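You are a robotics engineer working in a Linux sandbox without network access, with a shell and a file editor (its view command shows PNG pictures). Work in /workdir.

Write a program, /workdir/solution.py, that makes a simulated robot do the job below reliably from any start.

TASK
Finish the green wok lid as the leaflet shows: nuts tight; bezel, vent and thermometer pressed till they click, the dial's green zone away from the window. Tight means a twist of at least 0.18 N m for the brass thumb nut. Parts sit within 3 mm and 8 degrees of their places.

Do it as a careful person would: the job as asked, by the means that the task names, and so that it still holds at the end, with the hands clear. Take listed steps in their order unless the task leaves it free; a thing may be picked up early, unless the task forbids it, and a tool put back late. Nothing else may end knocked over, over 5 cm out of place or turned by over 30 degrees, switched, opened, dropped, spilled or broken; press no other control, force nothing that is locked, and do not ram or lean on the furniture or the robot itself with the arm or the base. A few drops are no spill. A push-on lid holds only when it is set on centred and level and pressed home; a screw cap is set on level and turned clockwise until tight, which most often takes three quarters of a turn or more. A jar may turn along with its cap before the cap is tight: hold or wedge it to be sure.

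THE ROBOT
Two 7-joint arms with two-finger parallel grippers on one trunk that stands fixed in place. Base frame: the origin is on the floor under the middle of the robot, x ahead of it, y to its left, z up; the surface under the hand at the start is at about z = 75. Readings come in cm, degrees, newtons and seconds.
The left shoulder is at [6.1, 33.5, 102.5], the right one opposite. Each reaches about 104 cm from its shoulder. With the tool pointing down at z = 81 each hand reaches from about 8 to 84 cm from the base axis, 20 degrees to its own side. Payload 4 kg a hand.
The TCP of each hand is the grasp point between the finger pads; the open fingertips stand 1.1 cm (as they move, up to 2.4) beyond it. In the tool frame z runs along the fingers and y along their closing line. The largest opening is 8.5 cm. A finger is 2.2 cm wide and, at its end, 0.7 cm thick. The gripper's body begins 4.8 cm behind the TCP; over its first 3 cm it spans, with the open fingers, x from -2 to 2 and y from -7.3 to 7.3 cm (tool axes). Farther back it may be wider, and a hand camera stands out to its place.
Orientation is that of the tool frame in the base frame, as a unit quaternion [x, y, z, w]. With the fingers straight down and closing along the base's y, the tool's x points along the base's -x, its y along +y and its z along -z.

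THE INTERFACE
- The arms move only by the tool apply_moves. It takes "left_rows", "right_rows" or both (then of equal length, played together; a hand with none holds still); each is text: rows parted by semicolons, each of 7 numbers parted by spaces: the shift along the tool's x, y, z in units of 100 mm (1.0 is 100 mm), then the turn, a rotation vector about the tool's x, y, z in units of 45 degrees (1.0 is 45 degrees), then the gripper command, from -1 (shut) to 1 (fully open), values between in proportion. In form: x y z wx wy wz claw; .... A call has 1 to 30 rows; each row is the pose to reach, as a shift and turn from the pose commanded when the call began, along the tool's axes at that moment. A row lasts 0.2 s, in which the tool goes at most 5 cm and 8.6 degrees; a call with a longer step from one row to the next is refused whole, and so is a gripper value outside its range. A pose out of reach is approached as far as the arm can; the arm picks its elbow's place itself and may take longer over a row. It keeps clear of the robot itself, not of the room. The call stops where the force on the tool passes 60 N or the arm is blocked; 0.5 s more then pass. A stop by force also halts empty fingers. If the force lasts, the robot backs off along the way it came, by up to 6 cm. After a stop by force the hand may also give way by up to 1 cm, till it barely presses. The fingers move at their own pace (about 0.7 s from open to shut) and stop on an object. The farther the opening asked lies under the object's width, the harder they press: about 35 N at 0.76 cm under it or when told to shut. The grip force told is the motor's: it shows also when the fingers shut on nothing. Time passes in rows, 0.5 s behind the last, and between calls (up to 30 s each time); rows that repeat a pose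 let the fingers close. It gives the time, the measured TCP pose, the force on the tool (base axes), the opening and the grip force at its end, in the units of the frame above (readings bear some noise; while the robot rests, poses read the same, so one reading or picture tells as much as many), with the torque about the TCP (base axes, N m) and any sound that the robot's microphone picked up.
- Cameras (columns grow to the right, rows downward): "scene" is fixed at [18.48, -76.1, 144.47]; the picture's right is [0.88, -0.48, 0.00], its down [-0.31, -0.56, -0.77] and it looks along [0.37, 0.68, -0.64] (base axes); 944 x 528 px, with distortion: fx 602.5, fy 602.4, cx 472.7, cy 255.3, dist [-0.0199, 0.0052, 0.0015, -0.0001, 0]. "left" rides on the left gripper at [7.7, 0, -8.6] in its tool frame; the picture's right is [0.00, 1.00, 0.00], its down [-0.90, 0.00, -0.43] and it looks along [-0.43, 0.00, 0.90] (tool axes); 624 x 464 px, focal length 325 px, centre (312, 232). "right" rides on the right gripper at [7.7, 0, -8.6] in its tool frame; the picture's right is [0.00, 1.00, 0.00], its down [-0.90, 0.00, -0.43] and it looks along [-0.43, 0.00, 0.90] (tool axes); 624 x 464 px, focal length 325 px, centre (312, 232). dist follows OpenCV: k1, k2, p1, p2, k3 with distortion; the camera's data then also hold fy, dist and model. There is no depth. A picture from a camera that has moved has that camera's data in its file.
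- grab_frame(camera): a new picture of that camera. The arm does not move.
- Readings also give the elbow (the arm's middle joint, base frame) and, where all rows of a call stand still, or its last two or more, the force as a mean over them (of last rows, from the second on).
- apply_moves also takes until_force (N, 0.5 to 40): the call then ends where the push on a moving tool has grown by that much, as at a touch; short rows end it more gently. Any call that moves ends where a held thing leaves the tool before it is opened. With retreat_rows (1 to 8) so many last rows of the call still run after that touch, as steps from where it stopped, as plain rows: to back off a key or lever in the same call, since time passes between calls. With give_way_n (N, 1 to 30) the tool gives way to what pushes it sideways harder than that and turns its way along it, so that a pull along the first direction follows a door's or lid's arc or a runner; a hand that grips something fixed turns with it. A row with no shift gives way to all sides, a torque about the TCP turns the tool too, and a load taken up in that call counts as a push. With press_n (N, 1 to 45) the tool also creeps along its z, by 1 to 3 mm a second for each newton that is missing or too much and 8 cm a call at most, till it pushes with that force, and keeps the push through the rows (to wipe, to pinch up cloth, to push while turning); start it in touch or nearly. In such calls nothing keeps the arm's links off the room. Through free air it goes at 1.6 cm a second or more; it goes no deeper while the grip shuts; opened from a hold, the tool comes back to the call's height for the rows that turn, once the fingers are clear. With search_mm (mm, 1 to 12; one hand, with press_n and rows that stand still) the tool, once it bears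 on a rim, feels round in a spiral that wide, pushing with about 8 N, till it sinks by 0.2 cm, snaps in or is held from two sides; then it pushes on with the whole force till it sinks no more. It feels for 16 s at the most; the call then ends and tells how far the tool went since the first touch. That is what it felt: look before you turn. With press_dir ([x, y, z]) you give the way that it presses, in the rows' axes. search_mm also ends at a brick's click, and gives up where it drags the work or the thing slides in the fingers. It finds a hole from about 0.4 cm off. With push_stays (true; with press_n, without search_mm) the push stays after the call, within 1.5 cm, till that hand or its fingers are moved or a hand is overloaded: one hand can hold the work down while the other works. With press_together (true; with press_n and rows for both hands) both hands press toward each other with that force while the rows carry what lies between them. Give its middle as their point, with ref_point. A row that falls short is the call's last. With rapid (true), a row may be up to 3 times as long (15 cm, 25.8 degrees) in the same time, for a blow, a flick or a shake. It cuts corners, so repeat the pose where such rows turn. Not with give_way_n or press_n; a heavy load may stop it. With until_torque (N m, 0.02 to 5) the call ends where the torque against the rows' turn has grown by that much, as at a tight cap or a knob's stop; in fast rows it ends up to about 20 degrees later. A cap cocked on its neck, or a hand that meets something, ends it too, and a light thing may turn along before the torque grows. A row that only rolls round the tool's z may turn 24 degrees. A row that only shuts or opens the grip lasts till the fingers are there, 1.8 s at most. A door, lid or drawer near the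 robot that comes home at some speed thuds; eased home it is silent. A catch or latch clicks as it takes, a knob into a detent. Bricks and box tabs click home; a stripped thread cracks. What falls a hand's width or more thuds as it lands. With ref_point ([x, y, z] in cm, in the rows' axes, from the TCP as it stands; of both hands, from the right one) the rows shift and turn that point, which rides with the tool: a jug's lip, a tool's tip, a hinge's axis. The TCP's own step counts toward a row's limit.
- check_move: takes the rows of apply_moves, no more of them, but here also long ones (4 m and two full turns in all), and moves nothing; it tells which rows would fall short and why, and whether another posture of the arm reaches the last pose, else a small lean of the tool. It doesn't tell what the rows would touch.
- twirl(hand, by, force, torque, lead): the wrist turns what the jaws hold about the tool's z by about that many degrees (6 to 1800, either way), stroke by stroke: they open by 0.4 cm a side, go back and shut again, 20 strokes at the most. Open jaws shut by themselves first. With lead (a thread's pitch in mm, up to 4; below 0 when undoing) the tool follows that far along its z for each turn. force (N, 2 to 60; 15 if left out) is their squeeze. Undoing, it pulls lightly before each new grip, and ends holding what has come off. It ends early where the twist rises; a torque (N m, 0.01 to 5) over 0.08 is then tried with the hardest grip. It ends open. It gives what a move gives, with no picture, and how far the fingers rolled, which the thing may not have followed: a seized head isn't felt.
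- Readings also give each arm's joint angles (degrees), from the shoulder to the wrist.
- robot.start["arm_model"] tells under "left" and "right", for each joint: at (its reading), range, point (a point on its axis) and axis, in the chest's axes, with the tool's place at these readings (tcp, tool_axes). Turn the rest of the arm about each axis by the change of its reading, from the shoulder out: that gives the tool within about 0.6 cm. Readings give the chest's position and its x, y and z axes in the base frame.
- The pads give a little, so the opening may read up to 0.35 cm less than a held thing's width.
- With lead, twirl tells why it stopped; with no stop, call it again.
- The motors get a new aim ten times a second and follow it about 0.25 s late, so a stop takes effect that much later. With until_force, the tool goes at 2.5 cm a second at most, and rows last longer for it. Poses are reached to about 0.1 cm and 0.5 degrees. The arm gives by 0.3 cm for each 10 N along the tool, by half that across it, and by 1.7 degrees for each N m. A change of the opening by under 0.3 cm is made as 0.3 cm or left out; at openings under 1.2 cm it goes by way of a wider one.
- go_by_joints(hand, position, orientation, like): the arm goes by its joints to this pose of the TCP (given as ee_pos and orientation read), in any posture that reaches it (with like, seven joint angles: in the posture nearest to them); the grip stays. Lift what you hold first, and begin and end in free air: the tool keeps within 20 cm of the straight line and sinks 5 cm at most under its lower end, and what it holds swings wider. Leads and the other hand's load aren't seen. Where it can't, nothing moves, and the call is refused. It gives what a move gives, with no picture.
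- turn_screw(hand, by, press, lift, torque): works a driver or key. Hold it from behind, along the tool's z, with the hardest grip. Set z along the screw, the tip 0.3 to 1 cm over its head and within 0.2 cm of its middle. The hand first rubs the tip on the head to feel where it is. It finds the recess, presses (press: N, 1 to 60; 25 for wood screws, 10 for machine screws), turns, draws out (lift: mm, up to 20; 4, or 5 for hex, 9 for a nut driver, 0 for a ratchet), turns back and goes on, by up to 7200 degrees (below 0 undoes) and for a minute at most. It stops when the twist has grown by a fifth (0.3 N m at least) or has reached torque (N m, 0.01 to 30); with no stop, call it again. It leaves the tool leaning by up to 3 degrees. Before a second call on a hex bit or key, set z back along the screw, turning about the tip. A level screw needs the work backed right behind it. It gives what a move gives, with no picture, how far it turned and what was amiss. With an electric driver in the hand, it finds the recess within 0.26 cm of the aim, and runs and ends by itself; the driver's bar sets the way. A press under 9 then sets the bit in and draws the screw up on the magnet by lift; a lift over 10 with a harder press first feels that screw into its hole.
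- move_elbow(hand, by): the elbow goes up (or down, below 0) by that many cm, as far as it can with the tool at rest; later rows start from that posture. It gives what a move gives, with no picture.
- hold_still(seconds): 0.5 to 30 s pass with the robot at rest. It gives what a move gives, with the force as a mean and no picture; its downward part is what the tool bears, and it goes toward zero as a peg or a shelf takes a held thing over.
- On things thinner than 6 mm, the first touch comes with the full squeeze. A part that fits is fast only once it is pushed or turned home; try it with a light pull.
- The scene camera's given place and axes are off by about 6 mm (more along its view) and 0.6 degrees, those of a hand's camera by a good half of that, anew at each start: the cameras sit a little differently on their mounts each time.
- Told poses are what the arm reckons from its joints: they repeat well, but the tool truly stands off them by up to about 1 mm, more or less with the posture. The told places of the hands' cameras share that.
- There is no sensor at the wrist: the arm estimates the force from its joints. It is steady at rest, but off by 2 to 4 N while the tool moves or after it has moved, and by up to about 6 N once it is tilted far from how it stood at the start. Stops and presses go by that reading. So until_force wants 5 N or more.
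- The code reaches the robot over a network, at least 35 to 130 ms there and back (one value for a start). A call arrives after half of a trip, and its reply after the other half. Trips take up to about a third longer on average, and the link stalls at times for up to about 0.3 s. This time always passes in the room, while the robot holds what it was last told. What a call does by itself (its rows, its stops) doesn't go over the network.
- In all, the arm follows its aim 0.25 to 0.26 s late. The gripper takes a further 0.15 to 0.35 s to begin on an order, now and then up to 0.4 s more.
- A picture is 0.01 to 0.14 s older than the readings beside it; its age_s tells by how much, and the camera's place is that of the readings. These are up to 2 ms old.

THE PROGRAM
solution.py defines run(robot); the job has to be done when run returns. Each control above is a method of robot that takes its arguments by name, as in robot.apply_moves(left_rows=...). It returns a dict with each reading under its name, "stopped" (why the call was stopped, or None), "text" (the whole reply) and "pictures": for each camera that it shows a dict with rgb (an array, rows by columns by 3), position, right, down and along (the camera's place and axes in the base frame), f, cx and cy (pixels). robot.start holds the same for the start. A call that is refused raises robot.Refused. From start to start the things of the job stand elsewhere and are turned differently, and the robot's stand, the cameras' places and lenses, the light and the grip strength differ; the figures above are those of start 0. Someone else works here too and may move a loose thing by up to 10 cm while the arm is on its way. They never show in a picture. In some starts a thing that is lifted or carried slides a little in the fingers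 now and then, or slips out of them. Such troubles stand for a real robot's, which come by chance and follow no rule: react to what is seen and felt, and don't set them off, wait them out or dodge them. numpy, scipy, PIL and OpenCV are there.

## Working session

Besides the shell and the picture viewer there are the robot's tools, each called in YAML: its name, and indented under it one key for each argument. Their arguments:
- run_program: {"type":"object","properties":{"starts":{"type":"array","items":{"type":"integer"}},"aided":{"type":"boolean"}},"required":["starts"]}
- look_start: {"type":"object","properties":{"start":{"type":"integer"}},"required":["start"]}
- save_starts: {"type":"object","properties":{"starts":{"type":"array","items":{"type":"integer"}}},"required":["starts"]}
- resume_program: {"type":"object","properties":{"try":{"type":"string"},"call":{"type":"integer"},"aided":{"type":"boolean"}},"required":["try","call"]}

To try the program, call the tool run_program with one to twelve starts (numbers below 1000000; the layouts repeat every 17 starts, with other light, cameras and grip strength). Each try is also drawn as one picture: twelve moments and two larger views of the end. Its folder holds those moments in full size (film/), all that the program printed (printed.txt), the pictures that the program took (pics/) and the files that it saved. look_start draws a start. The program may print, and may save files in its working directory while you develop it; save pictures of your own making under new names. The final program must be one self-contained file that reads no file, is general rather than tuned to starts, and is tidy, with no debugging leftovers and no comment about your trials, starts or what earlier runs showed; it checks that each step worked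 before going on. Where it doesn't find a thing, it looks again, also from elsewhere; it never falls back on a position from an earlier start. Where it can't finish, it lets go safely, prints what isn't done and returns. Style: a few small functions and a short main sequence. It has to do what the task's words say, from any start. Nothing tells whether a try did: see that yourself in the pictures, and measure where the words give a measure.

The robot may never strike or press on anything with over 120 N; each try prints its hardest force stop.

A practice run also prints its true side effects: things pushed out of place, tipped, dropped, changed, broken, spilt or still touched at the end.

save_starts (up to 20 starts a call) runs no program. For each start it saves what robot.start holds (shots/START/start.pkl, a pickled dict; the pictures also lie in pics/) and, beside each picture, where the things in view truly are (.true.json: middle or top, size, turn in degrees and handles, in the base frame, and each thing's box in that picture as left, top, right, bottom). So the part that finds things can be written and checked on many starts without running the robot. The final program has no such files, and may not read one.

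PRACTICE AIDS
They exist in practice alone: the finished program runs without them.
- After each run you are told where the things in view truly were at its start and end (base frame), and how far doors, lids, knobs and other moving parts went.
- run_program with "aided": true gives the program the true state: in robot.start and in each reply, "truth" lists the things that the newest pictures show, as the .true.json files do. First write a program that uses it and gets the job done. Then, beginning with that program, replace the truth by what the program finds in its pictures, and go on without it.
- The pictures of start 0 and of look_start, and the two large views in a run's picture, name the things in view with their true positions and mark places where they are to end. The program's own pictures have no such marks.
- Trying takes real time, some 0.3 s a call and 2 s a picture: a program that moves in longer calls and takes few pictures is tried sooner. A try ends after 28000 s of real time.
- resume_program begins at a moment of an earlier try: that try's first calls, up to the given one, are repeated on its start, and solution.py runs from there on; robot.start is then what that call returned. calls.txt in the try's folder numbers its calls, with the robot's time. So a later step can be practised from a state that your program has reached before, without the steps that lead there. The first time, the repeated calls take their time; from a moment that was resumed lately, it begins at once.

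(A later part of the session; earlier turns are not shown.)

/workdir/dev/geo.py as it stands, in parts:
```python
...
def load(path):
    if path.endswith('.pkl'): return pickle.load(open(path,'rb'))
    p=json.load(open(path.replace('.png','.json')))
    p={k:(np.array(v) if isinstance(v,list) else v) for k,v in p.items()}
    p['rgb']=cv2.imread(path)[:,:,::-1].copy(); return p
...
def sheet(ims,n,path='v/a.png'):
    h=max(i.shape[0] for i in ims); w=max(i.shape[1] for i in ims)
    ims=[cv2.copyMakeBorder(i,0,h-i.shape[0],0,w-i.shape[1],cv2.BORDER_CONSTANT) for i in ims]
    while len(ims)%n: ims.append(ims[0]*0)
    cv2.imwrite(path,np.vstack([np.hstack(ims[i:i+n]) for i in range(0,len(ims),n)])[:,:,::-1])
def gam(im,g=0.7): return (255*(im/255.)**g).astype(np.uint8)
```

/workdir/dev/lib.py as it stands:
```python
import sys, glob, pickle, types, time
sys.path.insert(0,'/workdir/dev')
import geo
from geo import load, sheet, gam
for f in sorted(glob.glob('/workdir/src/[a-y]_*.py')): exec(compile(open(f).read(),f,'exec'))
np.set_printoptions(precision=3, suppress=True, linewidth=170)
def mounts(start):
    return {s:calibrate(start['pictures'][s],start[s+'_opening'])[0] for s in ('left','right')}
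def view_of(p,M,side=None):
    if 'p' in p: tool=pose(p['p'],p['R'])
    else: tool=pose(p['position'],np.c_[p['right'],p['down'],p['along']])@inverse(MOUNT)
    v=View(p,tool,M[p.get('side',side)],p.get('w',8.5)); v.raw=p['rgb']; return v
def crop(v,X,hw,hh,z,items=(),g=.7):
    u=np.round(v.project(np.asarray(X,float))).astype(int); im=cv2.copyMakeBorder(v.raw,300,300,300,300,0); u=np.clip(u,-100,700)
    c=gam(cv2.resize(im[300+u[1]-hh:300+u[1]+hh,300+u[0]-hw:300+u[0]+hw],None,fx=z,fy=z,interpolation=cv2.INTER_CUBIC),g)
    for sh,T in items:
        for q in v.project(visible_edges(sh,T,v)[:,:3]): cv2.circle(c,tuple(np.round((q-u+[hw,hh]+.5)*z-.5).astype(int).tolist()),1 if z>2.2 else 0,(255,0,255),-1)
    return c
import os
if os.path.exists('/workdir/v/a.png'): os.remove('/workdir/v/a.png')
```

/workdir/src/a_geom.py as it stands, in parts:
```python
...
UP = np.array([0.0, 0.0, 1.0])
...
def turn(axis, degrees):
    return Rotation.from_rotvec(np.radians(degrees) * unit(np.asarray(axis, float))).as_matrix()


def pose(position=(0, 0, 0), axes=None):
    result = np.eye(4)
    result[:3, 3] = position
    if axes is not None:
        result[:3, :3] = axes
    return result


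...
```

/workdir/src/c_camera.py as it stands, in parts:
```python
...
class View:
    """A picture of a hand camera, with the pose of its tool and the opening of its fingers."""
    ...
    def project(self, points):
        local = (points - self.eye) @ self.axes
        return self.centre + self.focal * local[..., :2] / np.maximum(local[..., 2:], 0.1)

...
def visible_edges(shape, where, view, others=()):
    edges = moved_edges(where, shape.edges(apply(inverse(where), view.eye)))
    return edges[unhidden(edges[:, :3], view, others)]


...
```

View /workdir/runs/008_start11/film.png

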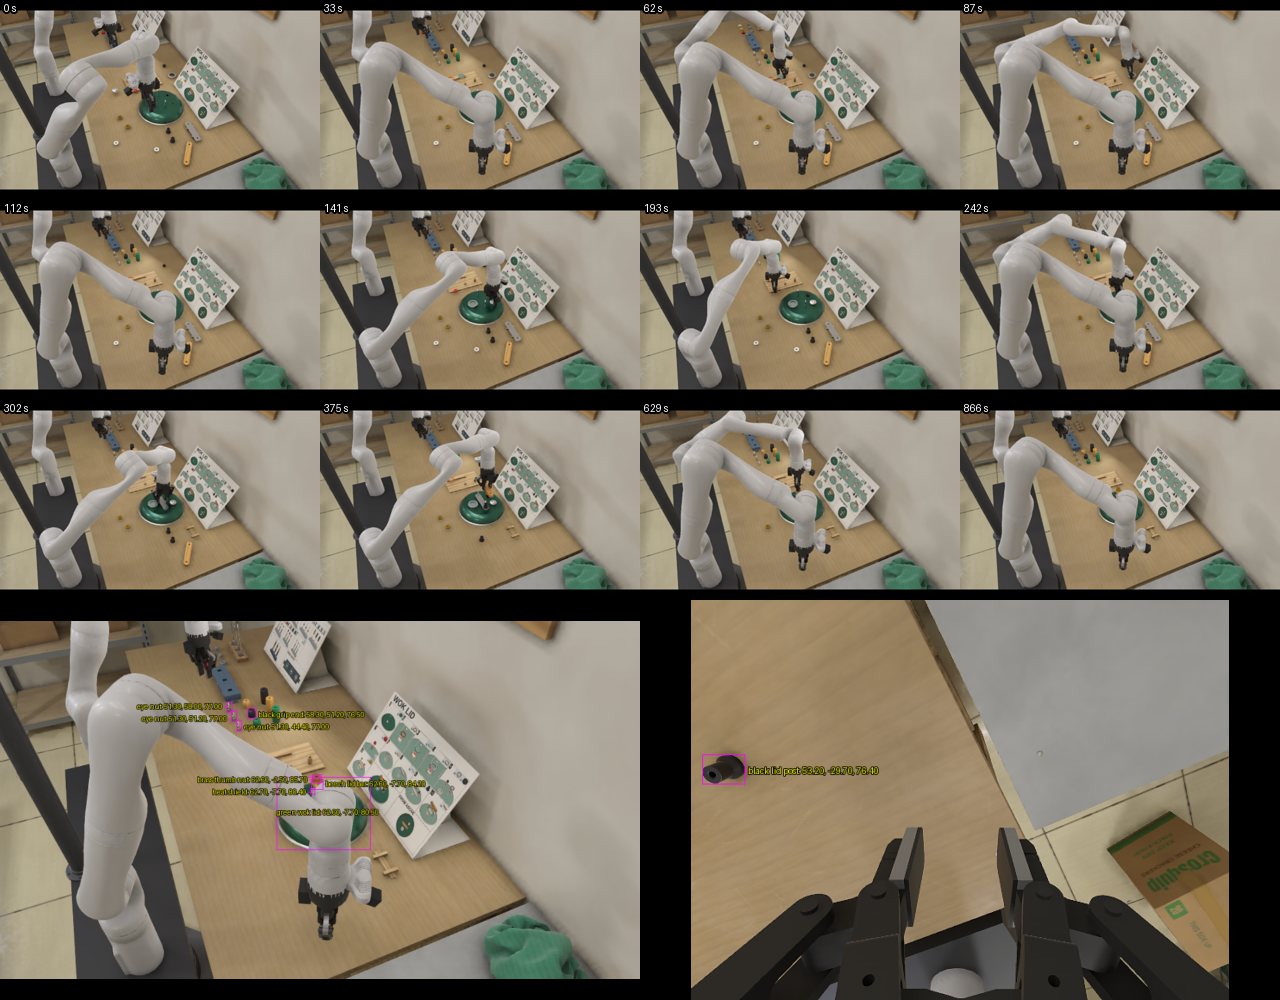

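```bash
cd /workdir && cat > lg <<'E'
#!/bin/bash
# lg run_start from to
sed -n "$2,$3p" runs/$1/log.txt | sed -E "s/ q \[[^]]*\]//; s/apply //; s/_rows//; s/(left|right) joints allow a turn about the tool's z of: \[[^]]*\]//; s/ \((left|right) hand\): the force on the tool changed by as much as was asked; the commanded pose now lies on the row's line, as far along as the tool got/ TOUCH/; s/ press_dir=\[[^]]*\]//; s/\[\{'name.*'centre': (\[[^]]*\]).*'yaw': ([^,]*), 'tilt': ([^,]*),.*/ true \1 \2 \3/; s/ +/ /g" | cut -c1-${4:-260}
E
chmod +x lg; ./lg 008_start11 150 450 420 | grep -v -E '(left|right)=[0-9]+ \[.*\| $'
```

```text
 #110 t173 left=5 press_n=10 [68.32 -3.37 82.68] F [-5. 2. 10.] Tz -0.10 w2.28/31 | 
after press: left 0.22
 #111 t175 left=5 press_n=18 [68.31 -3.37 82.63] F [-8. 4. 18.] Tz -0.09 w2.28/31 | 
after press: left 0.17
 #112 t176 left=5 press_n=26 [68.38 -3.47 82.05] F [ 0. -0. -2.] Tz -0.10 w2.28/31 | stopped in row 3 (left hand): the force on the tool passed its limit at 60 N (the readings are from after the stop); the commanded pose is now the measured one stops so far: 1, the hardest at 60 N stopped in row 3 (left hand): the force on the tool passed its limit at 60 N (the readings are from after the stop); the commanded pose is
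after press: left -0.41
 #113 t177 left=1 [68.39 -3.47 81.97] F [-1. -0. -1.] Tz -0.11 w3.40/0 | stops so far: 1, the hardest at 60 N
 #114 t178 left=3 [68.35 -3.47 86.04] F [-1. -0. -1.] Tz -0.07 w3.40/0 | stops so far: 1, the hardest at 60 N
 #115 look left v19
check met 0.67 [-3.92 5.86 3.79] ax[-0.36 0.44] h150.6 true [68.4, -3.5, 79.8] 69.0 0
===== valve right cost 0.4 drop 0.00 held [-0. 0. 3.31] ax[0. 0.] h50.0 model [65.39 60.89 64.15 63.67] [70.15 65.56 78.84 64.7 ]
 #116 t183 left=20 [43.93 53.54 96.05] F [ 0. -1. -1.] Tz -0.20 w3.40/0 | stops so far: 1, the hardest at 60 N
 #117 t188 right=20 [52.62 11.58 82.8 ] F [ 1. -1. 1.] Tz -0.11 w3.40/0 | stops so far: 1, the hardest at 60 N
 #118 look right v20
part met 0.71 [-0.04 0.1 -0.05]
 #119 t190 right=2 [52.65 11.58 80.29] F [-1. -1. 2.] Tz 0.01 w3.40/0 | stops so far: 1, the hardest at 60 N
 #120 t191 right=6 until_force=7 [52.68 11.56 78.27] F [ 0. -0. 3.] Tz -0.06 w3.40/0 | stops so far: 1, the hardest at 60 N
 #121 t193 right=1 [52.71 11.63 78.34] F [-1. -0. 4.] Tz -0.11 w2.37/33 | stops so far: 1, the hardest at 60 N
 #122 t194 right=3 [52.68 11.6 82.25] F [ 1. 1. -1.] Tz -0.25 w2.37/32 | stops so far: 1, the hardest at 60 N
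 #123 look right v21
held valve met 0.57 moved [-0.08 -0. 0.06] [ 0.01 0.3 -0. ] w 2.37
 #124 t197 right=11 [68.28 -3.45 90.39] F [1. 1. 2.] Tz -0.05 w2.37/32 | stops so far: 1, the hardest at 60 N
 #125 look right v22
held valve met 0.55 moved [-0.04 0. 0.01] [ 0.01 -0.89 0. ] w 2.37
lid met 0.38 [62.76 -7.5 75.29] ax[-0.41 -0.01] h-88.8
 #126 t199 right=3 [68.51 -3.39 85.42] F [ 1. -1. 1.] Tz -0.02 w2.37/32 | stops so far: 1, the hardest at 60 N
 #127 t200 right=1 [68.58 -3.49 84.53] F [-1. 1. 1.] Tz -0.02 w2.37/32 | stops so far: 1, the hardest at 60 N
 #128 t200 right=1 [68.54 -3.47 84.58] F [-1. 1. 1.] Tz -0.11 w2.37/32 | stops so far: 1, the hardest at 60 N
 #129 t202 right=4 until_force=7 [68.47 -3.41 83.23] F [-2. 0. 3.] Tz 0.07 w2.37/33 | stops so far: 1, the hardest at 60 N
after lower: left -0.16 lateral [-0.06 0.05]
 #130 t203 right=5 press_n=10 [68.47 -3.39 83.18] F [-4. -1. 9.] Tz 0.04 w2.37/32 | stops so far: 1, the hardest at 60 N
after press: left -0.21
 #131 t205 right=5 press_n=18 [68.47 -3.36 83.15] F [-7. -3. 18.] Tz 0.04 w2.37/32 | stops so far: 1, the hardest at 60 N
after press: left -0.24
 #132 t207 right=5 press_n=26 [68.52 -3.35 82.9 ] F [-6. -2. 21.] Tz 0.12 w2.37/32 | heard: snap, snap stops so far: 1, the hardest at 60 N
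after press: left -0.49
 #133 t208 right=1 [68.57 -3.31 82.86] F [0. 1. 0.] Tz -0.02 w3.45/0 | stops so far: 1, the hardest at 60 N
 #134 t210 right=3 [68.52 -3.39 85.34] F [-0. -2. -0.] Tz -0.27 w3.45/0 | stops so far: 1, the hardest at 60 N
SETBACK the right arm did not get through: it fell short
 #135 t211 right=1 [68.51 -3.38 85.32] F [-0. -2. -0.] Tz -0.27 w6.05/0 | stops so far: 1, the hardest at 60 N
 #136 t212 right=5 [67.71 -3.87 93.23] F [ 0. 1. -0.] Tz -0.13 w6.05/0 | stops so far: 1, the hardest at 60 N
===== washer left cost 0.7 drop 0.08 held [ 0. -0. 2.48] ax[0. 0.] h-70.0 model [ 61.55 56.42 56.51 -31.41] [ 67.77 61.38 72.21 -33.7 ]
 #137 t217 right=17 [ 43.82 -53.46 96.04] F [-1. 1. -0.] Tz -0.02 w6.05/0 | stops so far: 1, the hardest at 60 N
 #138 t222 left=23 [ 30.21 -22.51 81.61] F [ 1. -1. -0.] Tz -0.10 w3.73/0 | stops so far: 1, the hardest at 60 N
 #139 look left v23
part met 0.76 [-0.08 0.04 -0.03]
 #140 t223 left=2 [ 30.36 -22.51 79.52] F [-0. -2. -1.] Tz -0.10 w3.73/0 | stops so far: 1, the hardest at 60 N
 #141 t224 left=1 [ 30.35 -22.64 79.35] F [ 1. -0. 0.] Tz -0.10 w3.73/0 | stops so far: 1, the hardest at 60 N
 #142 t225 left=1 [ 30.3 -22.48 79.48] F [ 1. -0. -1.] Tz -0.01 w3.73/0 | stops so far: 1, the hardest at 60 N
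 #143 t226 left=1 [ 30.33 -22.65 79.47] F [ 1. 0. -1.] Tz -0.03 w3.73/0 | stops so far: 1, the hardest at 60 N
 #144 t227 left=6 until_force=7 [ 30.32 -22.55 77.39] F [ 1. 0. -0.] Tz 0.02 w3.73/0 | stops so far: 1, the hardest at 60 N
 #145 t229 left=1 [ 30.31 -22.56 77.43] F [ 2. 0. -0.] Tz 0.03 w2.32/18 | stops so far: 1, the hardest at 60 N
 #146 t231 left=3 [ 30.36 -22.58 81.47] F [-0. 0. -2.] Tz -0.13 w2.32/18 | stops so far: 1, the hardest at 60 N
 #147 look left v24
held washer met 0.61 moved [-0.03 -0. 0.02] [-0.01 -0.87 -0. ] w 2.32
 #148 t235 left=16 [62.48 -2.13 91.1 ] F [ 0. -0. -1.] Tz -0.09 w2.32/19 | stops so far: 1, the hardest at 60 N
 #149 look left v25
held washer met 0.57 moved [-0.02 -0. 0.04] [0.07 0.76 0. ] w 2.32
lid met 0.50 [62.73 -7.46 75.14] ax[-0.59 -0.33] h-88.7
 #150 t236 left=1 [62.6 -2.29 89.92] F [ 1. -0. -1.] Tz -0.13 w2.32/18 | stops so far: 1, the hardest at 60 N
 #151 t236 left=1 [62.61 -2.32 89.1 ] F [ 2. -1. -1.] Tz 0.04 w2.32/19 | stops so far: 1, the hardest at 60 N
 #152 t237 left=1 [62.63 -2.25 89.06] F [ 1. -1. -2.] Tz 0.02 w2.32/18 | stops so far: 1, the hardest at 60 N
 #153 t242 left=20 until_force=7 [62.62 -2.3 82.04] F [ 0. -1. -1.] Tz -0.14 w2.48/32 | stops so far: 1, the hardest at 60 N
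after lower: left -0.15 lateral [ 0. -0.02]
 #154 t243 left=1 [62.63 -2.3 82.04] F [ 0. -1. -1.] Tz -0.14 w3.61/0 | stops so far: 1, the hardest at 60 N
 #155 t245 left=5 [62.61 -2.27 90.56] F [ 0. -0. -1.] Tz -0.14 w3.61/0 | stops so far: 1, the hardest at 60 N
 #156 look left v26
check met 0.77 [-5.18 0.06 4.29] ax[-0.25 0.09] h160.2 true [62.7, -2.3, 79.9] 73.0 0
===== washer right cost 1.0 drop 0.00 held [0. 0. 2.63] ax[0. 0.] h110.0 model [ 43.19 38.69 31.57 -14.33] [ 61.35 51.68 60. -11.48]
 #157 t249 left=18 [43.73 53.52 95.97] F [ 2. -0. -0.] Tz -0.18 w3.61/0 | stops so far: 1, the hardest at 60 N
 #158 t252 right=10 [ 48.32 -34.36 82.12] F [-2. 2. 1.] Tz -0.16 w3.63/0 | stops so far: 1, the hardest at 60 N
 #159 look right v27
part met 0.72 [-0.02 -0.07 -0.01]
 #160 t254 right=2 [ 48.38 -34.46 79.65] F [-2. -1. 2.] Tz 0.04 w3.63/0 | stops so far: 1, the hardest at 60 N
 #161 t255 right=6 until_force=7 [ 48.39 -34.44 77.63] F [ 0. -1. 3.] Tz -0.02 w3.63/0 | stops so far: 1, the hardest at 60 N
 #162 t257 right=1 [ 48.44 -34.47 77.65] F [0. 0. 1.] Tz -0.02 w2.32/19 | stops so far: 1, the hardest at 60 N
 #163 t258 right=3 [ 48.5 -34.48 81.7 ] F [-1. -1. -0.] Tz -0.28 w2.32/19 | stops so far: 1, the hardest at 60 N
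 #164 look right v28
held washer met 0.52 moved [-0.05 -0. 0. ] [ 0.01 -0.51 -0. ] w 2.32
 #165 t262 right=13 [ 62.76 -12.75 91.03] F [-2. -0. 2.] Tz -0.17 w2.32/18 | stops so far: 1, the hardest at 60 N
 #166 look right v29
held washer met 0.59 moved [-0.01 -0. 0.02] [-0.03 1.64 0. ] w 2.32
lid met 0.41 [62.91 -7.54 75.32] ax[-0.65 0.03] h-89.2
 #167 t263 right=1 [ 63.01 -12.66 90.19] F [-1. -0. 0.] Tz -0.04 w2.32/17 | stops so far: 1, the hardest at 60 N
 #168 t264 right=1 [ 63.05 -12.64 89.39] F [ 0. -1. 1.] Tz -0.10 w2.32/18 | stops so far: 1, the hardest at 60 N
 #169 t266 right=21 until_force=7 [ 63.01 -12.65 88.44] F [-2. 1. 2.] Tz -0.03 w2.32/18 | stopped in row 6 TOUCH stops so far: 1, the hardest at 60 N stopped in row 6 (right hand): the force on the tool changed by as much as was asked; the commanded pose now lies on the row's line, as far along as the tool got
after lower: left 5.94 lateral [-0.06 -0.02]
 #170 t271 right=5 press_n=10 search_mm=3 [ 62.96 -12.68 82.15] F [ 0. -0. 4.] Tz -0.02 w2.48/33 | stopped in row 5 (right hand): it sank and bears again, or is held from two sides; the commanded pose is now the measured one the right tool went since the first touch: [-0.06, -0.01, -6.27] stops so far: 1, the hardest at 60 N stopped in row 5 (right hand): it sank and bears again, or is held from two sides; the comman
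after search: left -0.35
 #171 t272 right=1 until_force=7 [ 62.97 -12.67 82.15] F [-0. -1. 5.] Tz -0.01 w2.48/33 | stops so far: 1, the hardest at 60 N
 #172 t273 right=1 [ 62.97 -12.65 82.05] F [0. 0. 2.] Tz 0.03 w3.61/0 | stops so far: 1, the hardest at 60 N
 #173 t275 right=5 [ 63.01 -12.59 90.57] F [-1. 0. 0.] Tz -0.25 w3.61/0 | stops so far: 1, the hardest at 60 N
 #174 look right v30
check met 0.77 [5.14 0.03 4.33] ax[0.28 0.28] h10.5 true [62.7, -2.3, 79.9] 73.0 0
===== shield right cost 3.9 drop 0.63 held [0. 0. 1.57] ax[0. 0.] h180.0 model [ 65.47 61.48 63.83 -88.32] [ 63.35 54.44 63.33 -66.21]
 #175 t279 right=13 [ 70.77 -31.55 82.18] F [ 1. -3. 1.] Tz -0.17 w4.39/0 | stops so far: 1, the hardest at 60 N
 #176 look right v31
part met 0.80 [ 0.08 -0. 0.12]
 #177 t280 right=2 [ 70.81 -31.47 79.88] F [ 0. -0. 2.] Tz -0.01 w4.39/0 | stops so far: 1, the hardest at 60 N
 #178 t281 right=1 [ 70.96 -31.53 79.9 ] F [-0. -1. 1.] Tz -0.05 w4.39/0 | stops so far: 1, the hardest at 60 N
 #179 t282 right=1 [ 70.88 -31.52 79.95] F [-0. -0. 1.] Tz -0.10 w4.39/0 | stops so far: 1, the hardest at 60 N
 #180 t283 right=6 until_force=7 [ 70.83 -31.49 77.89] F [-1. -1. 1.] Tz -0.03 w4.39/0 | stops so far: 1, the hardest at 60 N
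 #181 t285 right=1 [ 70.83 -31.49 77.92] F [-1. -1. 0.] Tz -0.05 w3.36/32 | stops so far: 1, the hardest at 60 N
 #182 t286 right=3 [ 70.87 -31.52 81.97] F [ 0. 0. -1.] Tz -0.26 w3.36/32 | stops so far: 1, the hardest at 60 N
 #183 look right v32
held shield met 0.49 moved [0.03 0. 0.07] [ 0.05 -0.67 0.09] w 3.36
 #184 t290 right=12 [65.91 -7.42 90.19] F [-1. 0. 2.] Tz -0.01 w3.40/32 | stops so far: 1, the hardest at 60 N
 #185 look right v33
held shield met 0.32 moved [-0.03 0.01 0.12] [ 0.04 -0.67 -0.14] w 3.4
lid met 0.42 [62.92 -7.51 75.28] ax[-0.23 0.14] h-89.2
 #186 t291 right=2 [62.87 -7.56 89.26] F [0. 1. 0.] Tz -0.07 w3.40/32 | stops so far: 1, the hardest at 60 N
 #187 t292 right=1 [62.87 -7.53 88.44] F [1. 0. 2.] Tz -0.03 w3.40/32 | stops so far: 1, the hardest at 60 N
 #188 t294 right=17 until_force=7 [62.94 -7.57 86.54] F [-0. 1. 1.] Tz 0.01 w3.40/32 | stopped in row 9 TOUCH stops so far: 1, the hardest at 60 N stopped in row 9 (right hand): the force on the tool changed by as much as was asked; the commanded pose now lies on the row's line, as far along as the tool got
after lower: left 4.17 lateral [ 0.05 -0.04]
 #189 t300 right=5 press_n=10 search_mm=3 [62.91 -7.69 82.51] F [2. 0. 2.] Tz 0.02 w3.40/32 | stopped in row 5 (right hand): it sank and bears again, or is held from two sides; the commanded pose is now the measured one the right tool went since the first touch: [-0.02, -0.12, -4.02] stops so far: 1, the hardest at 60 N stopped in row 5 (right hand): it sank and bears again, or is held from two sides; the commanded p
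after search: left 0.14
 #190 t301 right=1 until_force=7 [62.91 -7.69 82.51] F [ 1. -0. 4.] Tz 0.03 w3.40/32 | stops so far: 1, the hardest at 60 N
 #191 t302 right=1 [63.02 -7.71 82.52] F [ 2. -0. 4.] Tz -0.13 w4.39/0 | stops so far: 1, the hardest at 60 N
 #192 t304 right=4 [62.89 -7.66 90.09] F [ 1. -0. 0.] Tz -0.16 w4.39/0 | stops so far: 1, the hardest at 60 N
 #193 look right v34
check met 0.79 [ 0.2 -0.17 5.14] ax[-0.59 -0.4 ] h-0.1 true [62.7, -7.7, 80.4] -89.0 0
===== post right cost 2.0 drop 0.00 held [-0. 0. 3.59] ax[0. 0.] h180.0 model [53.13 46.13 45.26 68.88] [66.28 56.88 71.18 67.93]
 #194 t312 right=27 [ 58.3 -32.61 83.04] F [-1. -0. 2.] Tz 0.03 w2.88/0 | stops so far: 1, the hardest at 60 N
 #195 look right v35
part met 0.05 [0.02 0.03 0.01]
 #196 t313 right=2 [ 58.34 -32.6 80.71] F [0. 1. 1.] Tz -0.21 w2.88/0 | stops so far: 1, the hardest at 60 N
 #197 t315 right=7 until_force=7 [ 58.32 -32.63 78.51] F [-1. -0. 2.] Tz 0.10 w2.88/0 | stops so far: 1, the hardest at 60 N
 #198 t316 right=1 [ 58.33 -32.63 78.53] F [-1. -0. 2.] Tz 0.09 w1.08/0 | stops so far: 1, the hardest at 60 N
 #199 t317 right=3 [ 58.38 -32.64 82.55] F [-1. 0. 0.] Tz -0.06 w1.08/0 | stops so far: 1, the hardest at 60 N
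 #200 look right v36
SETBACK lost
 #201 t319 right=1 [ 58.32 -32.57 82.56] F [-1. -0. 0.] Tz -0.02 w6.00/0 | stops so far: 1, the hardest at 60 N
 #202 t321 right=5 [ 58.32 -32.57 90.58] F [ 0. -1. 1.] Tz -0.09 w6.00/0 | stops so far: 1, the hardest at 60 N
===== post right cost 2.0 drop 0.00 held [-0. 0. 3.59] ax[0. 0.] h-10.0 model [54.01 47.01 46.44 61.84] [62.21 50.71 63.99 59.26]
 #203 t324 right=6 [ 58.7 -26.12 83.04] F [1. 1. 1.] Tz -0.10 w2.88/0 | stops so far: 1, the hardest at 60 N
 #204 look right v37
part met 0.67 [0.06 0.06 0.02]
 #205 t325 right=2 [ 58.73 -26.05 80.68] F [-1. -1. 1.] Tz -0.20 w2.88/0 | stops so far: 1, the hardest at 60 N
 #206 t327 right=6 until_force=7 [ 58.74 -26.06 78.61] F [-0. 2. 2.] Tz -0.16 w2.88/0 | stops so far: 1, the hardest at 60 N
 #207 t328 right=1 [ 58.75 -26.06 78.6 ] F [-0. 2. 1.] Tz -0.15 w1.89/23 | stops so far: 1, the hardest at 60 N
 #208 t329 right=3 [ 58.78 -26.04 82.59] F [-1. 0. 1.] Tz -0.11 w1.89/22 | stops so far: 1, the hardest at 60 N
 #209 look right v38
held post met 0.46 moved [-0.03 -0. 0.07] [-0. 0.98 -0. ] w 1.89
 #210 t332 right=11 [ 62.86 -12.71 92.19] F [-0. 1. 2.] Tz -0.15 w1.89/22 | stops so far: 1, the hardest at 60 N
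 #211 look right v39
held post met 0.45 moved [-0.02 -0. 0.04] [-0.06 0.15 0. ] w 1.89
lid met 0.34 [62.78 -7.7 75.29] ax[-0.46 0.18] h-89.5
 #212 t333 right=1 [ 62.87 -12.94 91.25] F [0. 0. 1.] Tz -0.26 w1.89/23 | stops so far: 1, the hardest at 60 N
 #213 t334 right=1 [ 62.92 -13. 90.4 ] F [ 1. -1. 2.] Tz -0.04 w1.89/22 | stops so far: 1, the hardest at 60 N
 #214 t335 right=1 [ 62.91 -13. 90.38] F [-1. -1. 1.] Tz 0.00 w1.89/22 | stops so far: 1, the hardest at 60 N
 #215 t337 right=18 until_force=7 [ 62.87 -12.97 89.39] F [ 0. -1. 2.] Tz -0.04 w1.77/33 | stopped in row 6 TOUCH stops so far: 1, the hardest at 60 N stopped in row 6 (right hand): the force on the tool changed by as much as was asked; the commanded pose now lies on the row's line, as far along as the tool got
after lower: left 4.79 lateral [-0.01 0.01]
 #216 t354 right=5 press_n=10 search_mm=3 [ 62.88 -13.08 87.95] F [ 2. -2. 6.] Tz -0.23 w1.77/33 | the right tool went since the first touch: [0.03, -0.12, -0.24] stops so far: 1, the hardest at 60 N
after search: left 3.35
 #217 t356 right=11 until_force=7 [ 62.87 -13.1 87.92] F [-2. 0. 1.] Tz -0.19 w1.77/34 | stopped in row 3 TOUCH stops so far: 1, the hardest at 60 N stopped in row 3 (right hand): the force on the tool changed by as much as was asked; the commanded pose now lies on the row's line, as far along as the tool got
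 #218 t357 right=1 [ 62.88 -13.1 87.93] F [-2. 1. 1.] Tz -0.18 w2.97/0 | stops so far: 1, the hardest at 60 N
 #219 t358 right=4 [ 62.86 -13.13 95.29] F [-2. 1. 1.] Tz -0.13 w2.97/0 | stops so far: 1, the hardest at 60 N
 #220 look right v40
check met 0.63 [5.36 0.08 5.4 ] ax[-0.23 -0.32] h60.4 true [53.2, -29.7, 76.4] 105.0 0
===== bar right cost 0.0 drop 0.00 held [-0. 0. 2.51] ax[0. 0.] h-0.0 model [ 57.27 51.48 49.91 -63.69] [ 64.1 51.85 68.52 -65.88]
 #221 t363 right=18 [ 61.76 -42.97 81.97] F [-2. -0. 2.] Tz 0.00 w3.75/0 | stops so far: 1, the hardest at 60 N
 #222 look right v41
part met 0.80 [ 0.05 -0.04 0.04]
 #223 t364 right=2 [ 61.95 -43.03 79.62] F [-2. -0. 2.] Tz -0.09 w3.75/0 | stops so far: 1, the hardest at 60 N
 #224 t365 right=1 [ 61.79 -43.08 79.61] F [0. 0. 2.] Tz -0.11 w3.75/0 | stops so far: 1, the hardest at 60 N
 #225 t366 right=1 [ 61.85 -43. 79.51] F [-0. 0. 1.] Tz -0.17 w3.75/0 | stops so far: 1, the hardest at 60 N
 #226 t367 right=1 [ 61.89 -43.07 79.54] F [-1. 1. 1.] Tz -0.13 w3.75/0 | stops so far: 1, the hardest at 60 N
 #227 t368 right=6 until_force=7 [ 61.89 -43.04 77.59] F [-2. 1. 2.] Tz 0.02 w3.75/0 | stops so far: 1, the hardest at 60 N
 #228 t370 right=1 [ 61.91 -43.04 77.59] F [-2. 0. 2.] Tz 0.01 w2.81/32 | stops so far: 1, the hardest at 60 N
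 #229 t372 right=3 [ 61.87 -43.07 81.58] F [-1. 0. 0.] Tz -0.10 w2.81/33 | stops so far: 1, the hardest at 60 N
 #230 look right v42
held bar met 0.55 moved [ 0.03 0. -0.06] [-0.05 0.14 -0.03] w 2.81
 #231 t376 right=16 [65.72 -7.61 91.14] F [-1. 0. 1.] Tz -0.16 w2.81/32 | stops so far: 1, the hardest at 60 N
 #232 look right v43
held bar met 0.57 moved [ 0. -0. 0.02] [ 0. -0.24 0.01] w 2.81
lid met 0.41 [62.78 -7.8 75.28] ax[-0.64 0.26] h-90.3
 #233 t377 right=2 [62.71 -7.85 89.97] F [ 1. -1. -1.] Tz -0.01 w2.81/32 | stops so far: 1, the hardest at 60 N
 #234 t377 right=1 [62.67 -7.68 89.13] F [2. 0. 2.] Tz -0.04 w2.81/32 | stops so far: 1, the hardest at 60 N
 #235 t378 right=1 [62.74 -7.86 89.27] F [1. 1. 2.] Tz -0.11 w2.81/32 | stops so far: 1, the hardest at 60 N
 #236 t379 right=1 [62.66 -7.68 89.16] F [ 0. -1. 1.] Tz 0.00 w2.81/32 | stops so far: 1, the hardest at 60 N
 #237 t380 right=1 [62.67 -7.82 89.16] F [-1. 1. 2.] Tz -0.01 w2.81/32 | stops so far: 1, the hardest at 60 N
 #238 t382 right=10 until_force=7 [62.7 -7.83 88.53] F [-1. 1. 2.] Tz 0.06 w2.81/32 | stopped in row 5 TOUCH stops so far: 1, the hardest at 60 N stopped in row 5 (right hand): the force on the tool changed by as much as was asked; the commanded pose now lies on the row's line, as far along as the tool got
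after lower: left 2.35 lateral [ 0.01 -0.06]
 #239 t385 right=5 press_n=10 search_mm=3 [62.69 -7.82 87.06] F [-0. 1. 2.] Tz -0.04 w2.81/33 | stopped in row 5 (right hand): it sank and bears again, or is held from two sides; the commanded pose is now the measured one the right tool went since the first touch: [-0.04, -0.02, -1.47] stops so far: 1, the hardest at 60 N stopped in row 5 (right hand): it sank and bears again, or is held from two sides; the commanded
after search: left 0.88
 #240 t386 right=4 until_force=7 [62.69 -7.84 87.06] F [-0. 0. 2.] Tz -0.02 w2.81/32 | stopped in row 3 TOUCH stops so far: 1, the hardest at 60 N stopped in row 3 (right hand): the force on the tool changed by as much as was asked; the commanded pose now lies on the row's line, as far along as the tool got
 #241 t387 right=1 [62.69 -7.83 87.06] F [-0. 1. 1.] Tz -0.06 w3.80/0 | stops so far: 1, the hardest at 60 N
 #242 t388 right=3 [62.65 -7.74 91.64] F [-2. -1. -1.] Tz -0.12 w3.80/0 | stops so far: 1, the hardest at 60 N
 #243 look right v44
check met 0.46 [-0.05 0. 9.01] ax[ 3.49 -0.52] h-179.5 true [62.6, -7.8, 85.3] 90.0 0
===== nut left cost 0.6 drop 0.00 held [0. 0. 2.73] ax[0. 0.] h-170.0 model [51.21 45.27 41.78 86.03] [68.9 58.71 79.41 87.8 ]
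 #244 t393 right=19 [ 43.56 -53.5 95.94] F [0. 0. 1.] Tz -0.03 w3.80/0 | stops so far: 1, the hardest at 60 N
 #245 t399 left=26 [37.16 -6.48 82.13] F [-0. -1. -0.] Tz -0.05 w3.61/0 | stops so far: 1, the hardest at 60 N
 #246 look left v45
part met 0.58 [-0.01 0.03 0.01]
 #247 t400 left=2 [37.14 -6.46 79.76] F [ 1. -2. -1.] Tz -0.09 w3.61/0 | stops so far: 1, the hardest at 60 N
 #248 t401 left=1 [37.23 -6.51 79.79] F [ 1. -1. -1.] Tz -0.11 w3.61/0 | stops so far: 1, the hardest at 60 N
 #249 t402 left=1 [37.23 -6.47 79.68] F [ 1. -0. -1.] Tz 0.12 w3.61/0 | stops so far: 1, the hardest at 60 N
 #250 t404 left=6 until_force=7 [37.26 -6.44 77.74] F [ 1. -1. -1.] Tz -0.17 w3.61/0 | stops so far: 1, the hardest at 60 N
 #251 t406 left=1 [37.26 -6.43 77.76] F [ 0. -1. -0.] Tz -0.16 w2.55/32 | stops so far: 1, the hardest at 60 N
 #252 t407 left=3 [37.21 -6.41 81.75] F [ 0. -1. -1.] Tz -0.14 w2.55/32 | stops so far: 1, the hardest at 60 N
 #253 look left v46
held nut met 0.58 moved [-0.05 -0. 0.08] [ 0.09 0.83 -0. ] w 2.55
 #254 t410 left=13 [62.63 -2.65 91.43] F [ 0. -0. -1.] Tz -0.02 w2.55/32 | stops so far: 1, the hardest at 60 N
 #255 look left v47
held nut met 0.61 moved [-0.01 -0. 0.03] [ 0.18 0.13 -0. ] w 2.55
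lid met 0.28 [62.68 -7.8 75.18] ax[-0.05 0.3 ] h-90.3
 #256 t411 left=1 [62.67 -2.57 90.16] F [ 0. -0. -1.] Tz -0.05 w2.55/33 | stops so far: 1, the hardest at 60 N
 #257 t412 left=1 [62.68 -2.64 89.46] F [ 0. -0. -0.] Tz 0.10 w2.55/32 | stops so far: 1, the hardest at 60 N
 #258 t413 left=1 [62.72 -2.58 89.46] F [ 1. -0. -2.] Tz -0.09 w2.55/32 | stops so far: 1, the hardest at 60 N
 #259 t414 left=5 until_force=7 [62.68 -2.57 88.81] F [ 0. -1. 1.] Tz -0.12 w2.55/32 | stopped in row 5 TOUCH stops so far: 1, the hardest at 60 N stopped in row 5 (left hand): the force on the tool changed by as much as was asked; the commanded pose now lies on the row's line, as far along as the tool got
after lower: left 0.80 lateral [-0.01 0.01]
 #260 t473 twirl hand=left by=720 force=15 torque=0.25 lead=1.0 [62.52 -2.59 88.68] F [ 0. -1. -0.] Tz -0.08 w3.89/0 | stops so far: 1, the hardest at 60 N fingers rolled: 720.0 strokes: 5
after twirl: left 0.67
 #261 t533 twirl hand=left by=720 force=15 torque=0.25 lead=1.0 [62.55 -2.53 88.51] F [ 0. -1. -1.] Tz 0.06 w3.80/0 | stops so far: 1, the hardest at 60 N fingers rolled: 720.0 strokes: 5
after twirl: left 0.50
 #262 t591 twirl hand=left by=720 force=15 torque=0.25 lead=1.0 [62.54 -2.44 88.44] F [ 0. -1. 0.] Tz -0.17 w3.80/0 | stops so far: 1, the hardest at 60 N fingers rolled: 720.0 strokes: 5
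after twirl: left 0.43
 #263 t629 twirl hand=left by=720 force=15 torque=0.25 lead=1.0 [62.55 -2.45 88.44] F [ 0. -1. -1.] Tz -0.07 w3.80/0 | the twist at the wrist rose to the torque asked for stops so far: 1, the hardest at 60 N fingers rolled: 261.0 strokes: 4 stopped: the twist at the wrist rose to the torque asked for
after twirl: left 0.43
 #264 t630 left=1 [62.55 -2.45 88.44] F [ 0. -1. -1.] Tz -0.07 w3.47/0 | stops so far: 1, the hardest at 60 N
 #265 t632 left=3 [62.56 -2.43 92.45] F [ 0. -1. -2.] Tz -0.06 w3.47/0 | stops so far: 1, the hardest at 60 N
 #266 look left v48
check met 0.76 [-5.34 -0.11 9.75] ax[-0.25 -0.04] h140.3 true [39.2, -14.7, 75.7] 44.0 0
===== nut right cost 1.5 drop 0.00 held [0. 0. 2.88] ax[0. 0.] h-90.0 model [38.93 35.21 26.76 75.15] [62.81 48.17 68.55 70.35]
 #267 t636 left=18 [43.89 53.52 96.1 ] F [ 0. -2. 0.] Tz 0.01 w3.47/0 | stops so far: 1, the hardest at 60 N
 #268 t640 right=14 [ 39.25 -14.68 82.38] F [ 0. 1. -2.] Tz -0.07 w3.52/0 | stops so far: 1, the hardest at 60 N
 #269 look right v49
part met 0.79 [ 0.06 0.13 -0.04]
 #270 t641 right=2 [ 39.23 -14.56 79.78] F [-2. 1. -1.] Tz 0.03 w3.52/0 | stops so far: 1, the hardest at 60 N
 #271 t643 right=6 until_force=7 [ 39.33 -14.52 77.89] F [2. 0. 0.] Tz 0.00 w3.52/0 | stops so far: 1, the hardest at 60 N
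 #272 t645 right=1 [ 39.33 -14.52 77.91] F [2. 0. 0.] Tz -0.03 w2.60/33 | stops so far: 1, the hardest at 60 N
 #273 t646 right=3 [ 39.29 -14.57 81.89] F [ 0. -0. -2.] Tz -0.17 w2.60/32 | stops so far: 1, the hardest at 60 N
 #274 look right v50
held nut met 0.65 moved [-0.05 -0. 0. ] [-0.01 0.13 -0. ] w 2.6
 #275 t649 right=13 [ 62.64 -12.88 91.38] F [1. 0. 0.] Tz -0.09 w2.60/32 | stops so far: 1, the hardest at 60 N
 #276 look right v51
held nut met 0.69 moved [-0. 0. 0.01] [ 0.01 -0.22 0. ] w 2.6
lid met 0.37 [62.8 -7.76 75.32] ax[-0.17 0.28] h-89.1
 #277 t650 right=1 [ 62.87 -12.96 90.53] F [ 1. 1. -0.] Tz -0.04 w2.60/32 | stops so far: 1, the hardest at 60 N
 #278 t651 right=1 [ 62.96 -12.98 89.72] F [-1. 0. -0.] Tz -0.03 w2.60/32 | stops so far: 1, the hardest at 60 N
 #279 t652 right=1 [ 62.89 -12.94 89.73] F [-0. -2. 3.] Tz 0.01 w2.60/32 | stops so far: 1, the hardest at 60 N
 #280 t654 right=5 until_force=7 [ 62.83 -12.83 88.73] F [ 1. -1. 1.] Tz 0.05 w2.60/33 | stopped in row 5 TOUCH stops so far: 1, the hardest at 60 N stopped in row 5 (right hand): the force on the tool changed by as much as was asked; the commanded pose now lies on the row's line, as far along as the tool got
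after lower: left 0.42 lateral [-0.07 0.13]
 #281 t713 twirl hand=right by=720 force=15 torque=0.25 lead=1.0 [ 62.82 -12.86 88.7 ] F [-0. 1. 1.] Tz -0.09 w3.89/0 | stops so far: 1, the hardest at 60 N fingers rolled: 720.0 strokes: 6
after twirl: left 0.39
 #282 t773 twirl hand=right by=720 force=15 torque=0.25 lead=1.0 [ 62.76 -12.84 88.55] F [ 2. 0. -1.] Tz -0.09 w3.89/0 | stops so far: 1, the hardest at 60 N fingers rolled: 720.0 strokes: 6
after twirl: left 0.24
 #283 t833 twirl hand=right by=720 force=15 torque=0.25 lead=1.0 [ 62.77 -12.85 88.52] F [-1. -0. 0.] Tz 0.01 w3.91/0 | stops so far: 1, the hardest at 60 N fingers rolled: 720.0 strokes: 6
after twirl: left 0.21
 #284 t860 twirl hand=right by=720 force=15 torque=0.25 lead=1.0 [ 62.71 -12.85 88.5 ] F [-0. 1. 0.] Tz -0.09 w3.75/0 | the twist at the wrist rose to the torque asked for stops so far: 1, the hardest at 60 N fingers rolled: 148.0 strokes: 4 stopped: the twist at the wrist rose to the torque asked for
after twirl: left 0.20
 #285 t861 right=1 [ 62.71 -12.85 88.5 ] F [-1. 1. 1.] Tz -0.09 w3.47/0 | stops so far: 1, the hardest at 60 N
 #286 t862 right=3 [ 62.69 -12.84 92.54] F [ 2. -1. -0.] Tz -0.15 w3.47/0 | stops so far: 1, the hardest at 60 N
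 #287 look right v52
check met 0.76 [ 5.18 -0.16 9.74] ax[ 0.41 -0.61] h128.9 true [62.7, -12.9, 85.6] -96.0 0
 #288 t866 right=15 [ 43.71 -53.4 96.01] F [ 1. 1. -1.] Tz -0.07 w3.47/0 | stops so far: 1, the hardest at 60 N
```

```bash
cd /workdir && ls runs/008_start11/pics | head -8; cat >> dev/lib.py <<'E'
def run_views(run):
    f=open(f'/workdir/runs/{run}/views.pkl','rb'); out=[]
    files=[p for p in sorted(glob.glob(f'/workdir/runs/{run}/pics/*.png'),key=lambda p:int(os.path.basename(p).split('_')[0])) if not os.path.basename(p).startswith('000')]
    while True:
        try: m=pickle.load(f)
        except Exception: break
        m['file']=files[len(out)]; out.append(m)
    return out
def mview(m):
    rgb=cv2.imread(m['file'])[:,:,::-1].copy()
    v=View(dict(rgb=rgb,f=m['f'],cx=m['c'][0],cy=m['c'][1]),m['tool'],m['mount'],m['opening']); v.raw=rgb; v.meta=m; return v
def over(v,items,others=(),g=.7,z=1):
    im=gam(cv2.resize(v.raw,None,fx=z,fy=z,interpolation=cv2.INTER_CUBIC),g)
    for sh,T in items:
        for q in v.project(visible_edges(sh,T,v,others)[:,:3]): cv2.circle(im,tuple(np.round((q+.5)*z-.5).astype(int).tolist()),0,(255,0,255),-1)
    return im
E
cat > /tmp/l.py <<'E'
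import sys; sys.path.insert(0,'/workdir/dev')
from lib import *
V=run_views('008_start11'); print(len(V),V[3]['file'],V[3]['call'])
lid=pose([62.5,-7.5,75],turn(UP,-89))
ims=[gam(mview(V[k]).raw) for k in (3,8,12,15,18,22,29,39,51)]
sheet(ims,3)
E
python3 /tmp/l.py
```

```text
000_left.json
000_left.png
000_right.json
000_right.png
000_scene.json
000_scene.png
006_left.json
006_left.png
53 /workdir/runs/008_start11/pics/023_left.png 17
```

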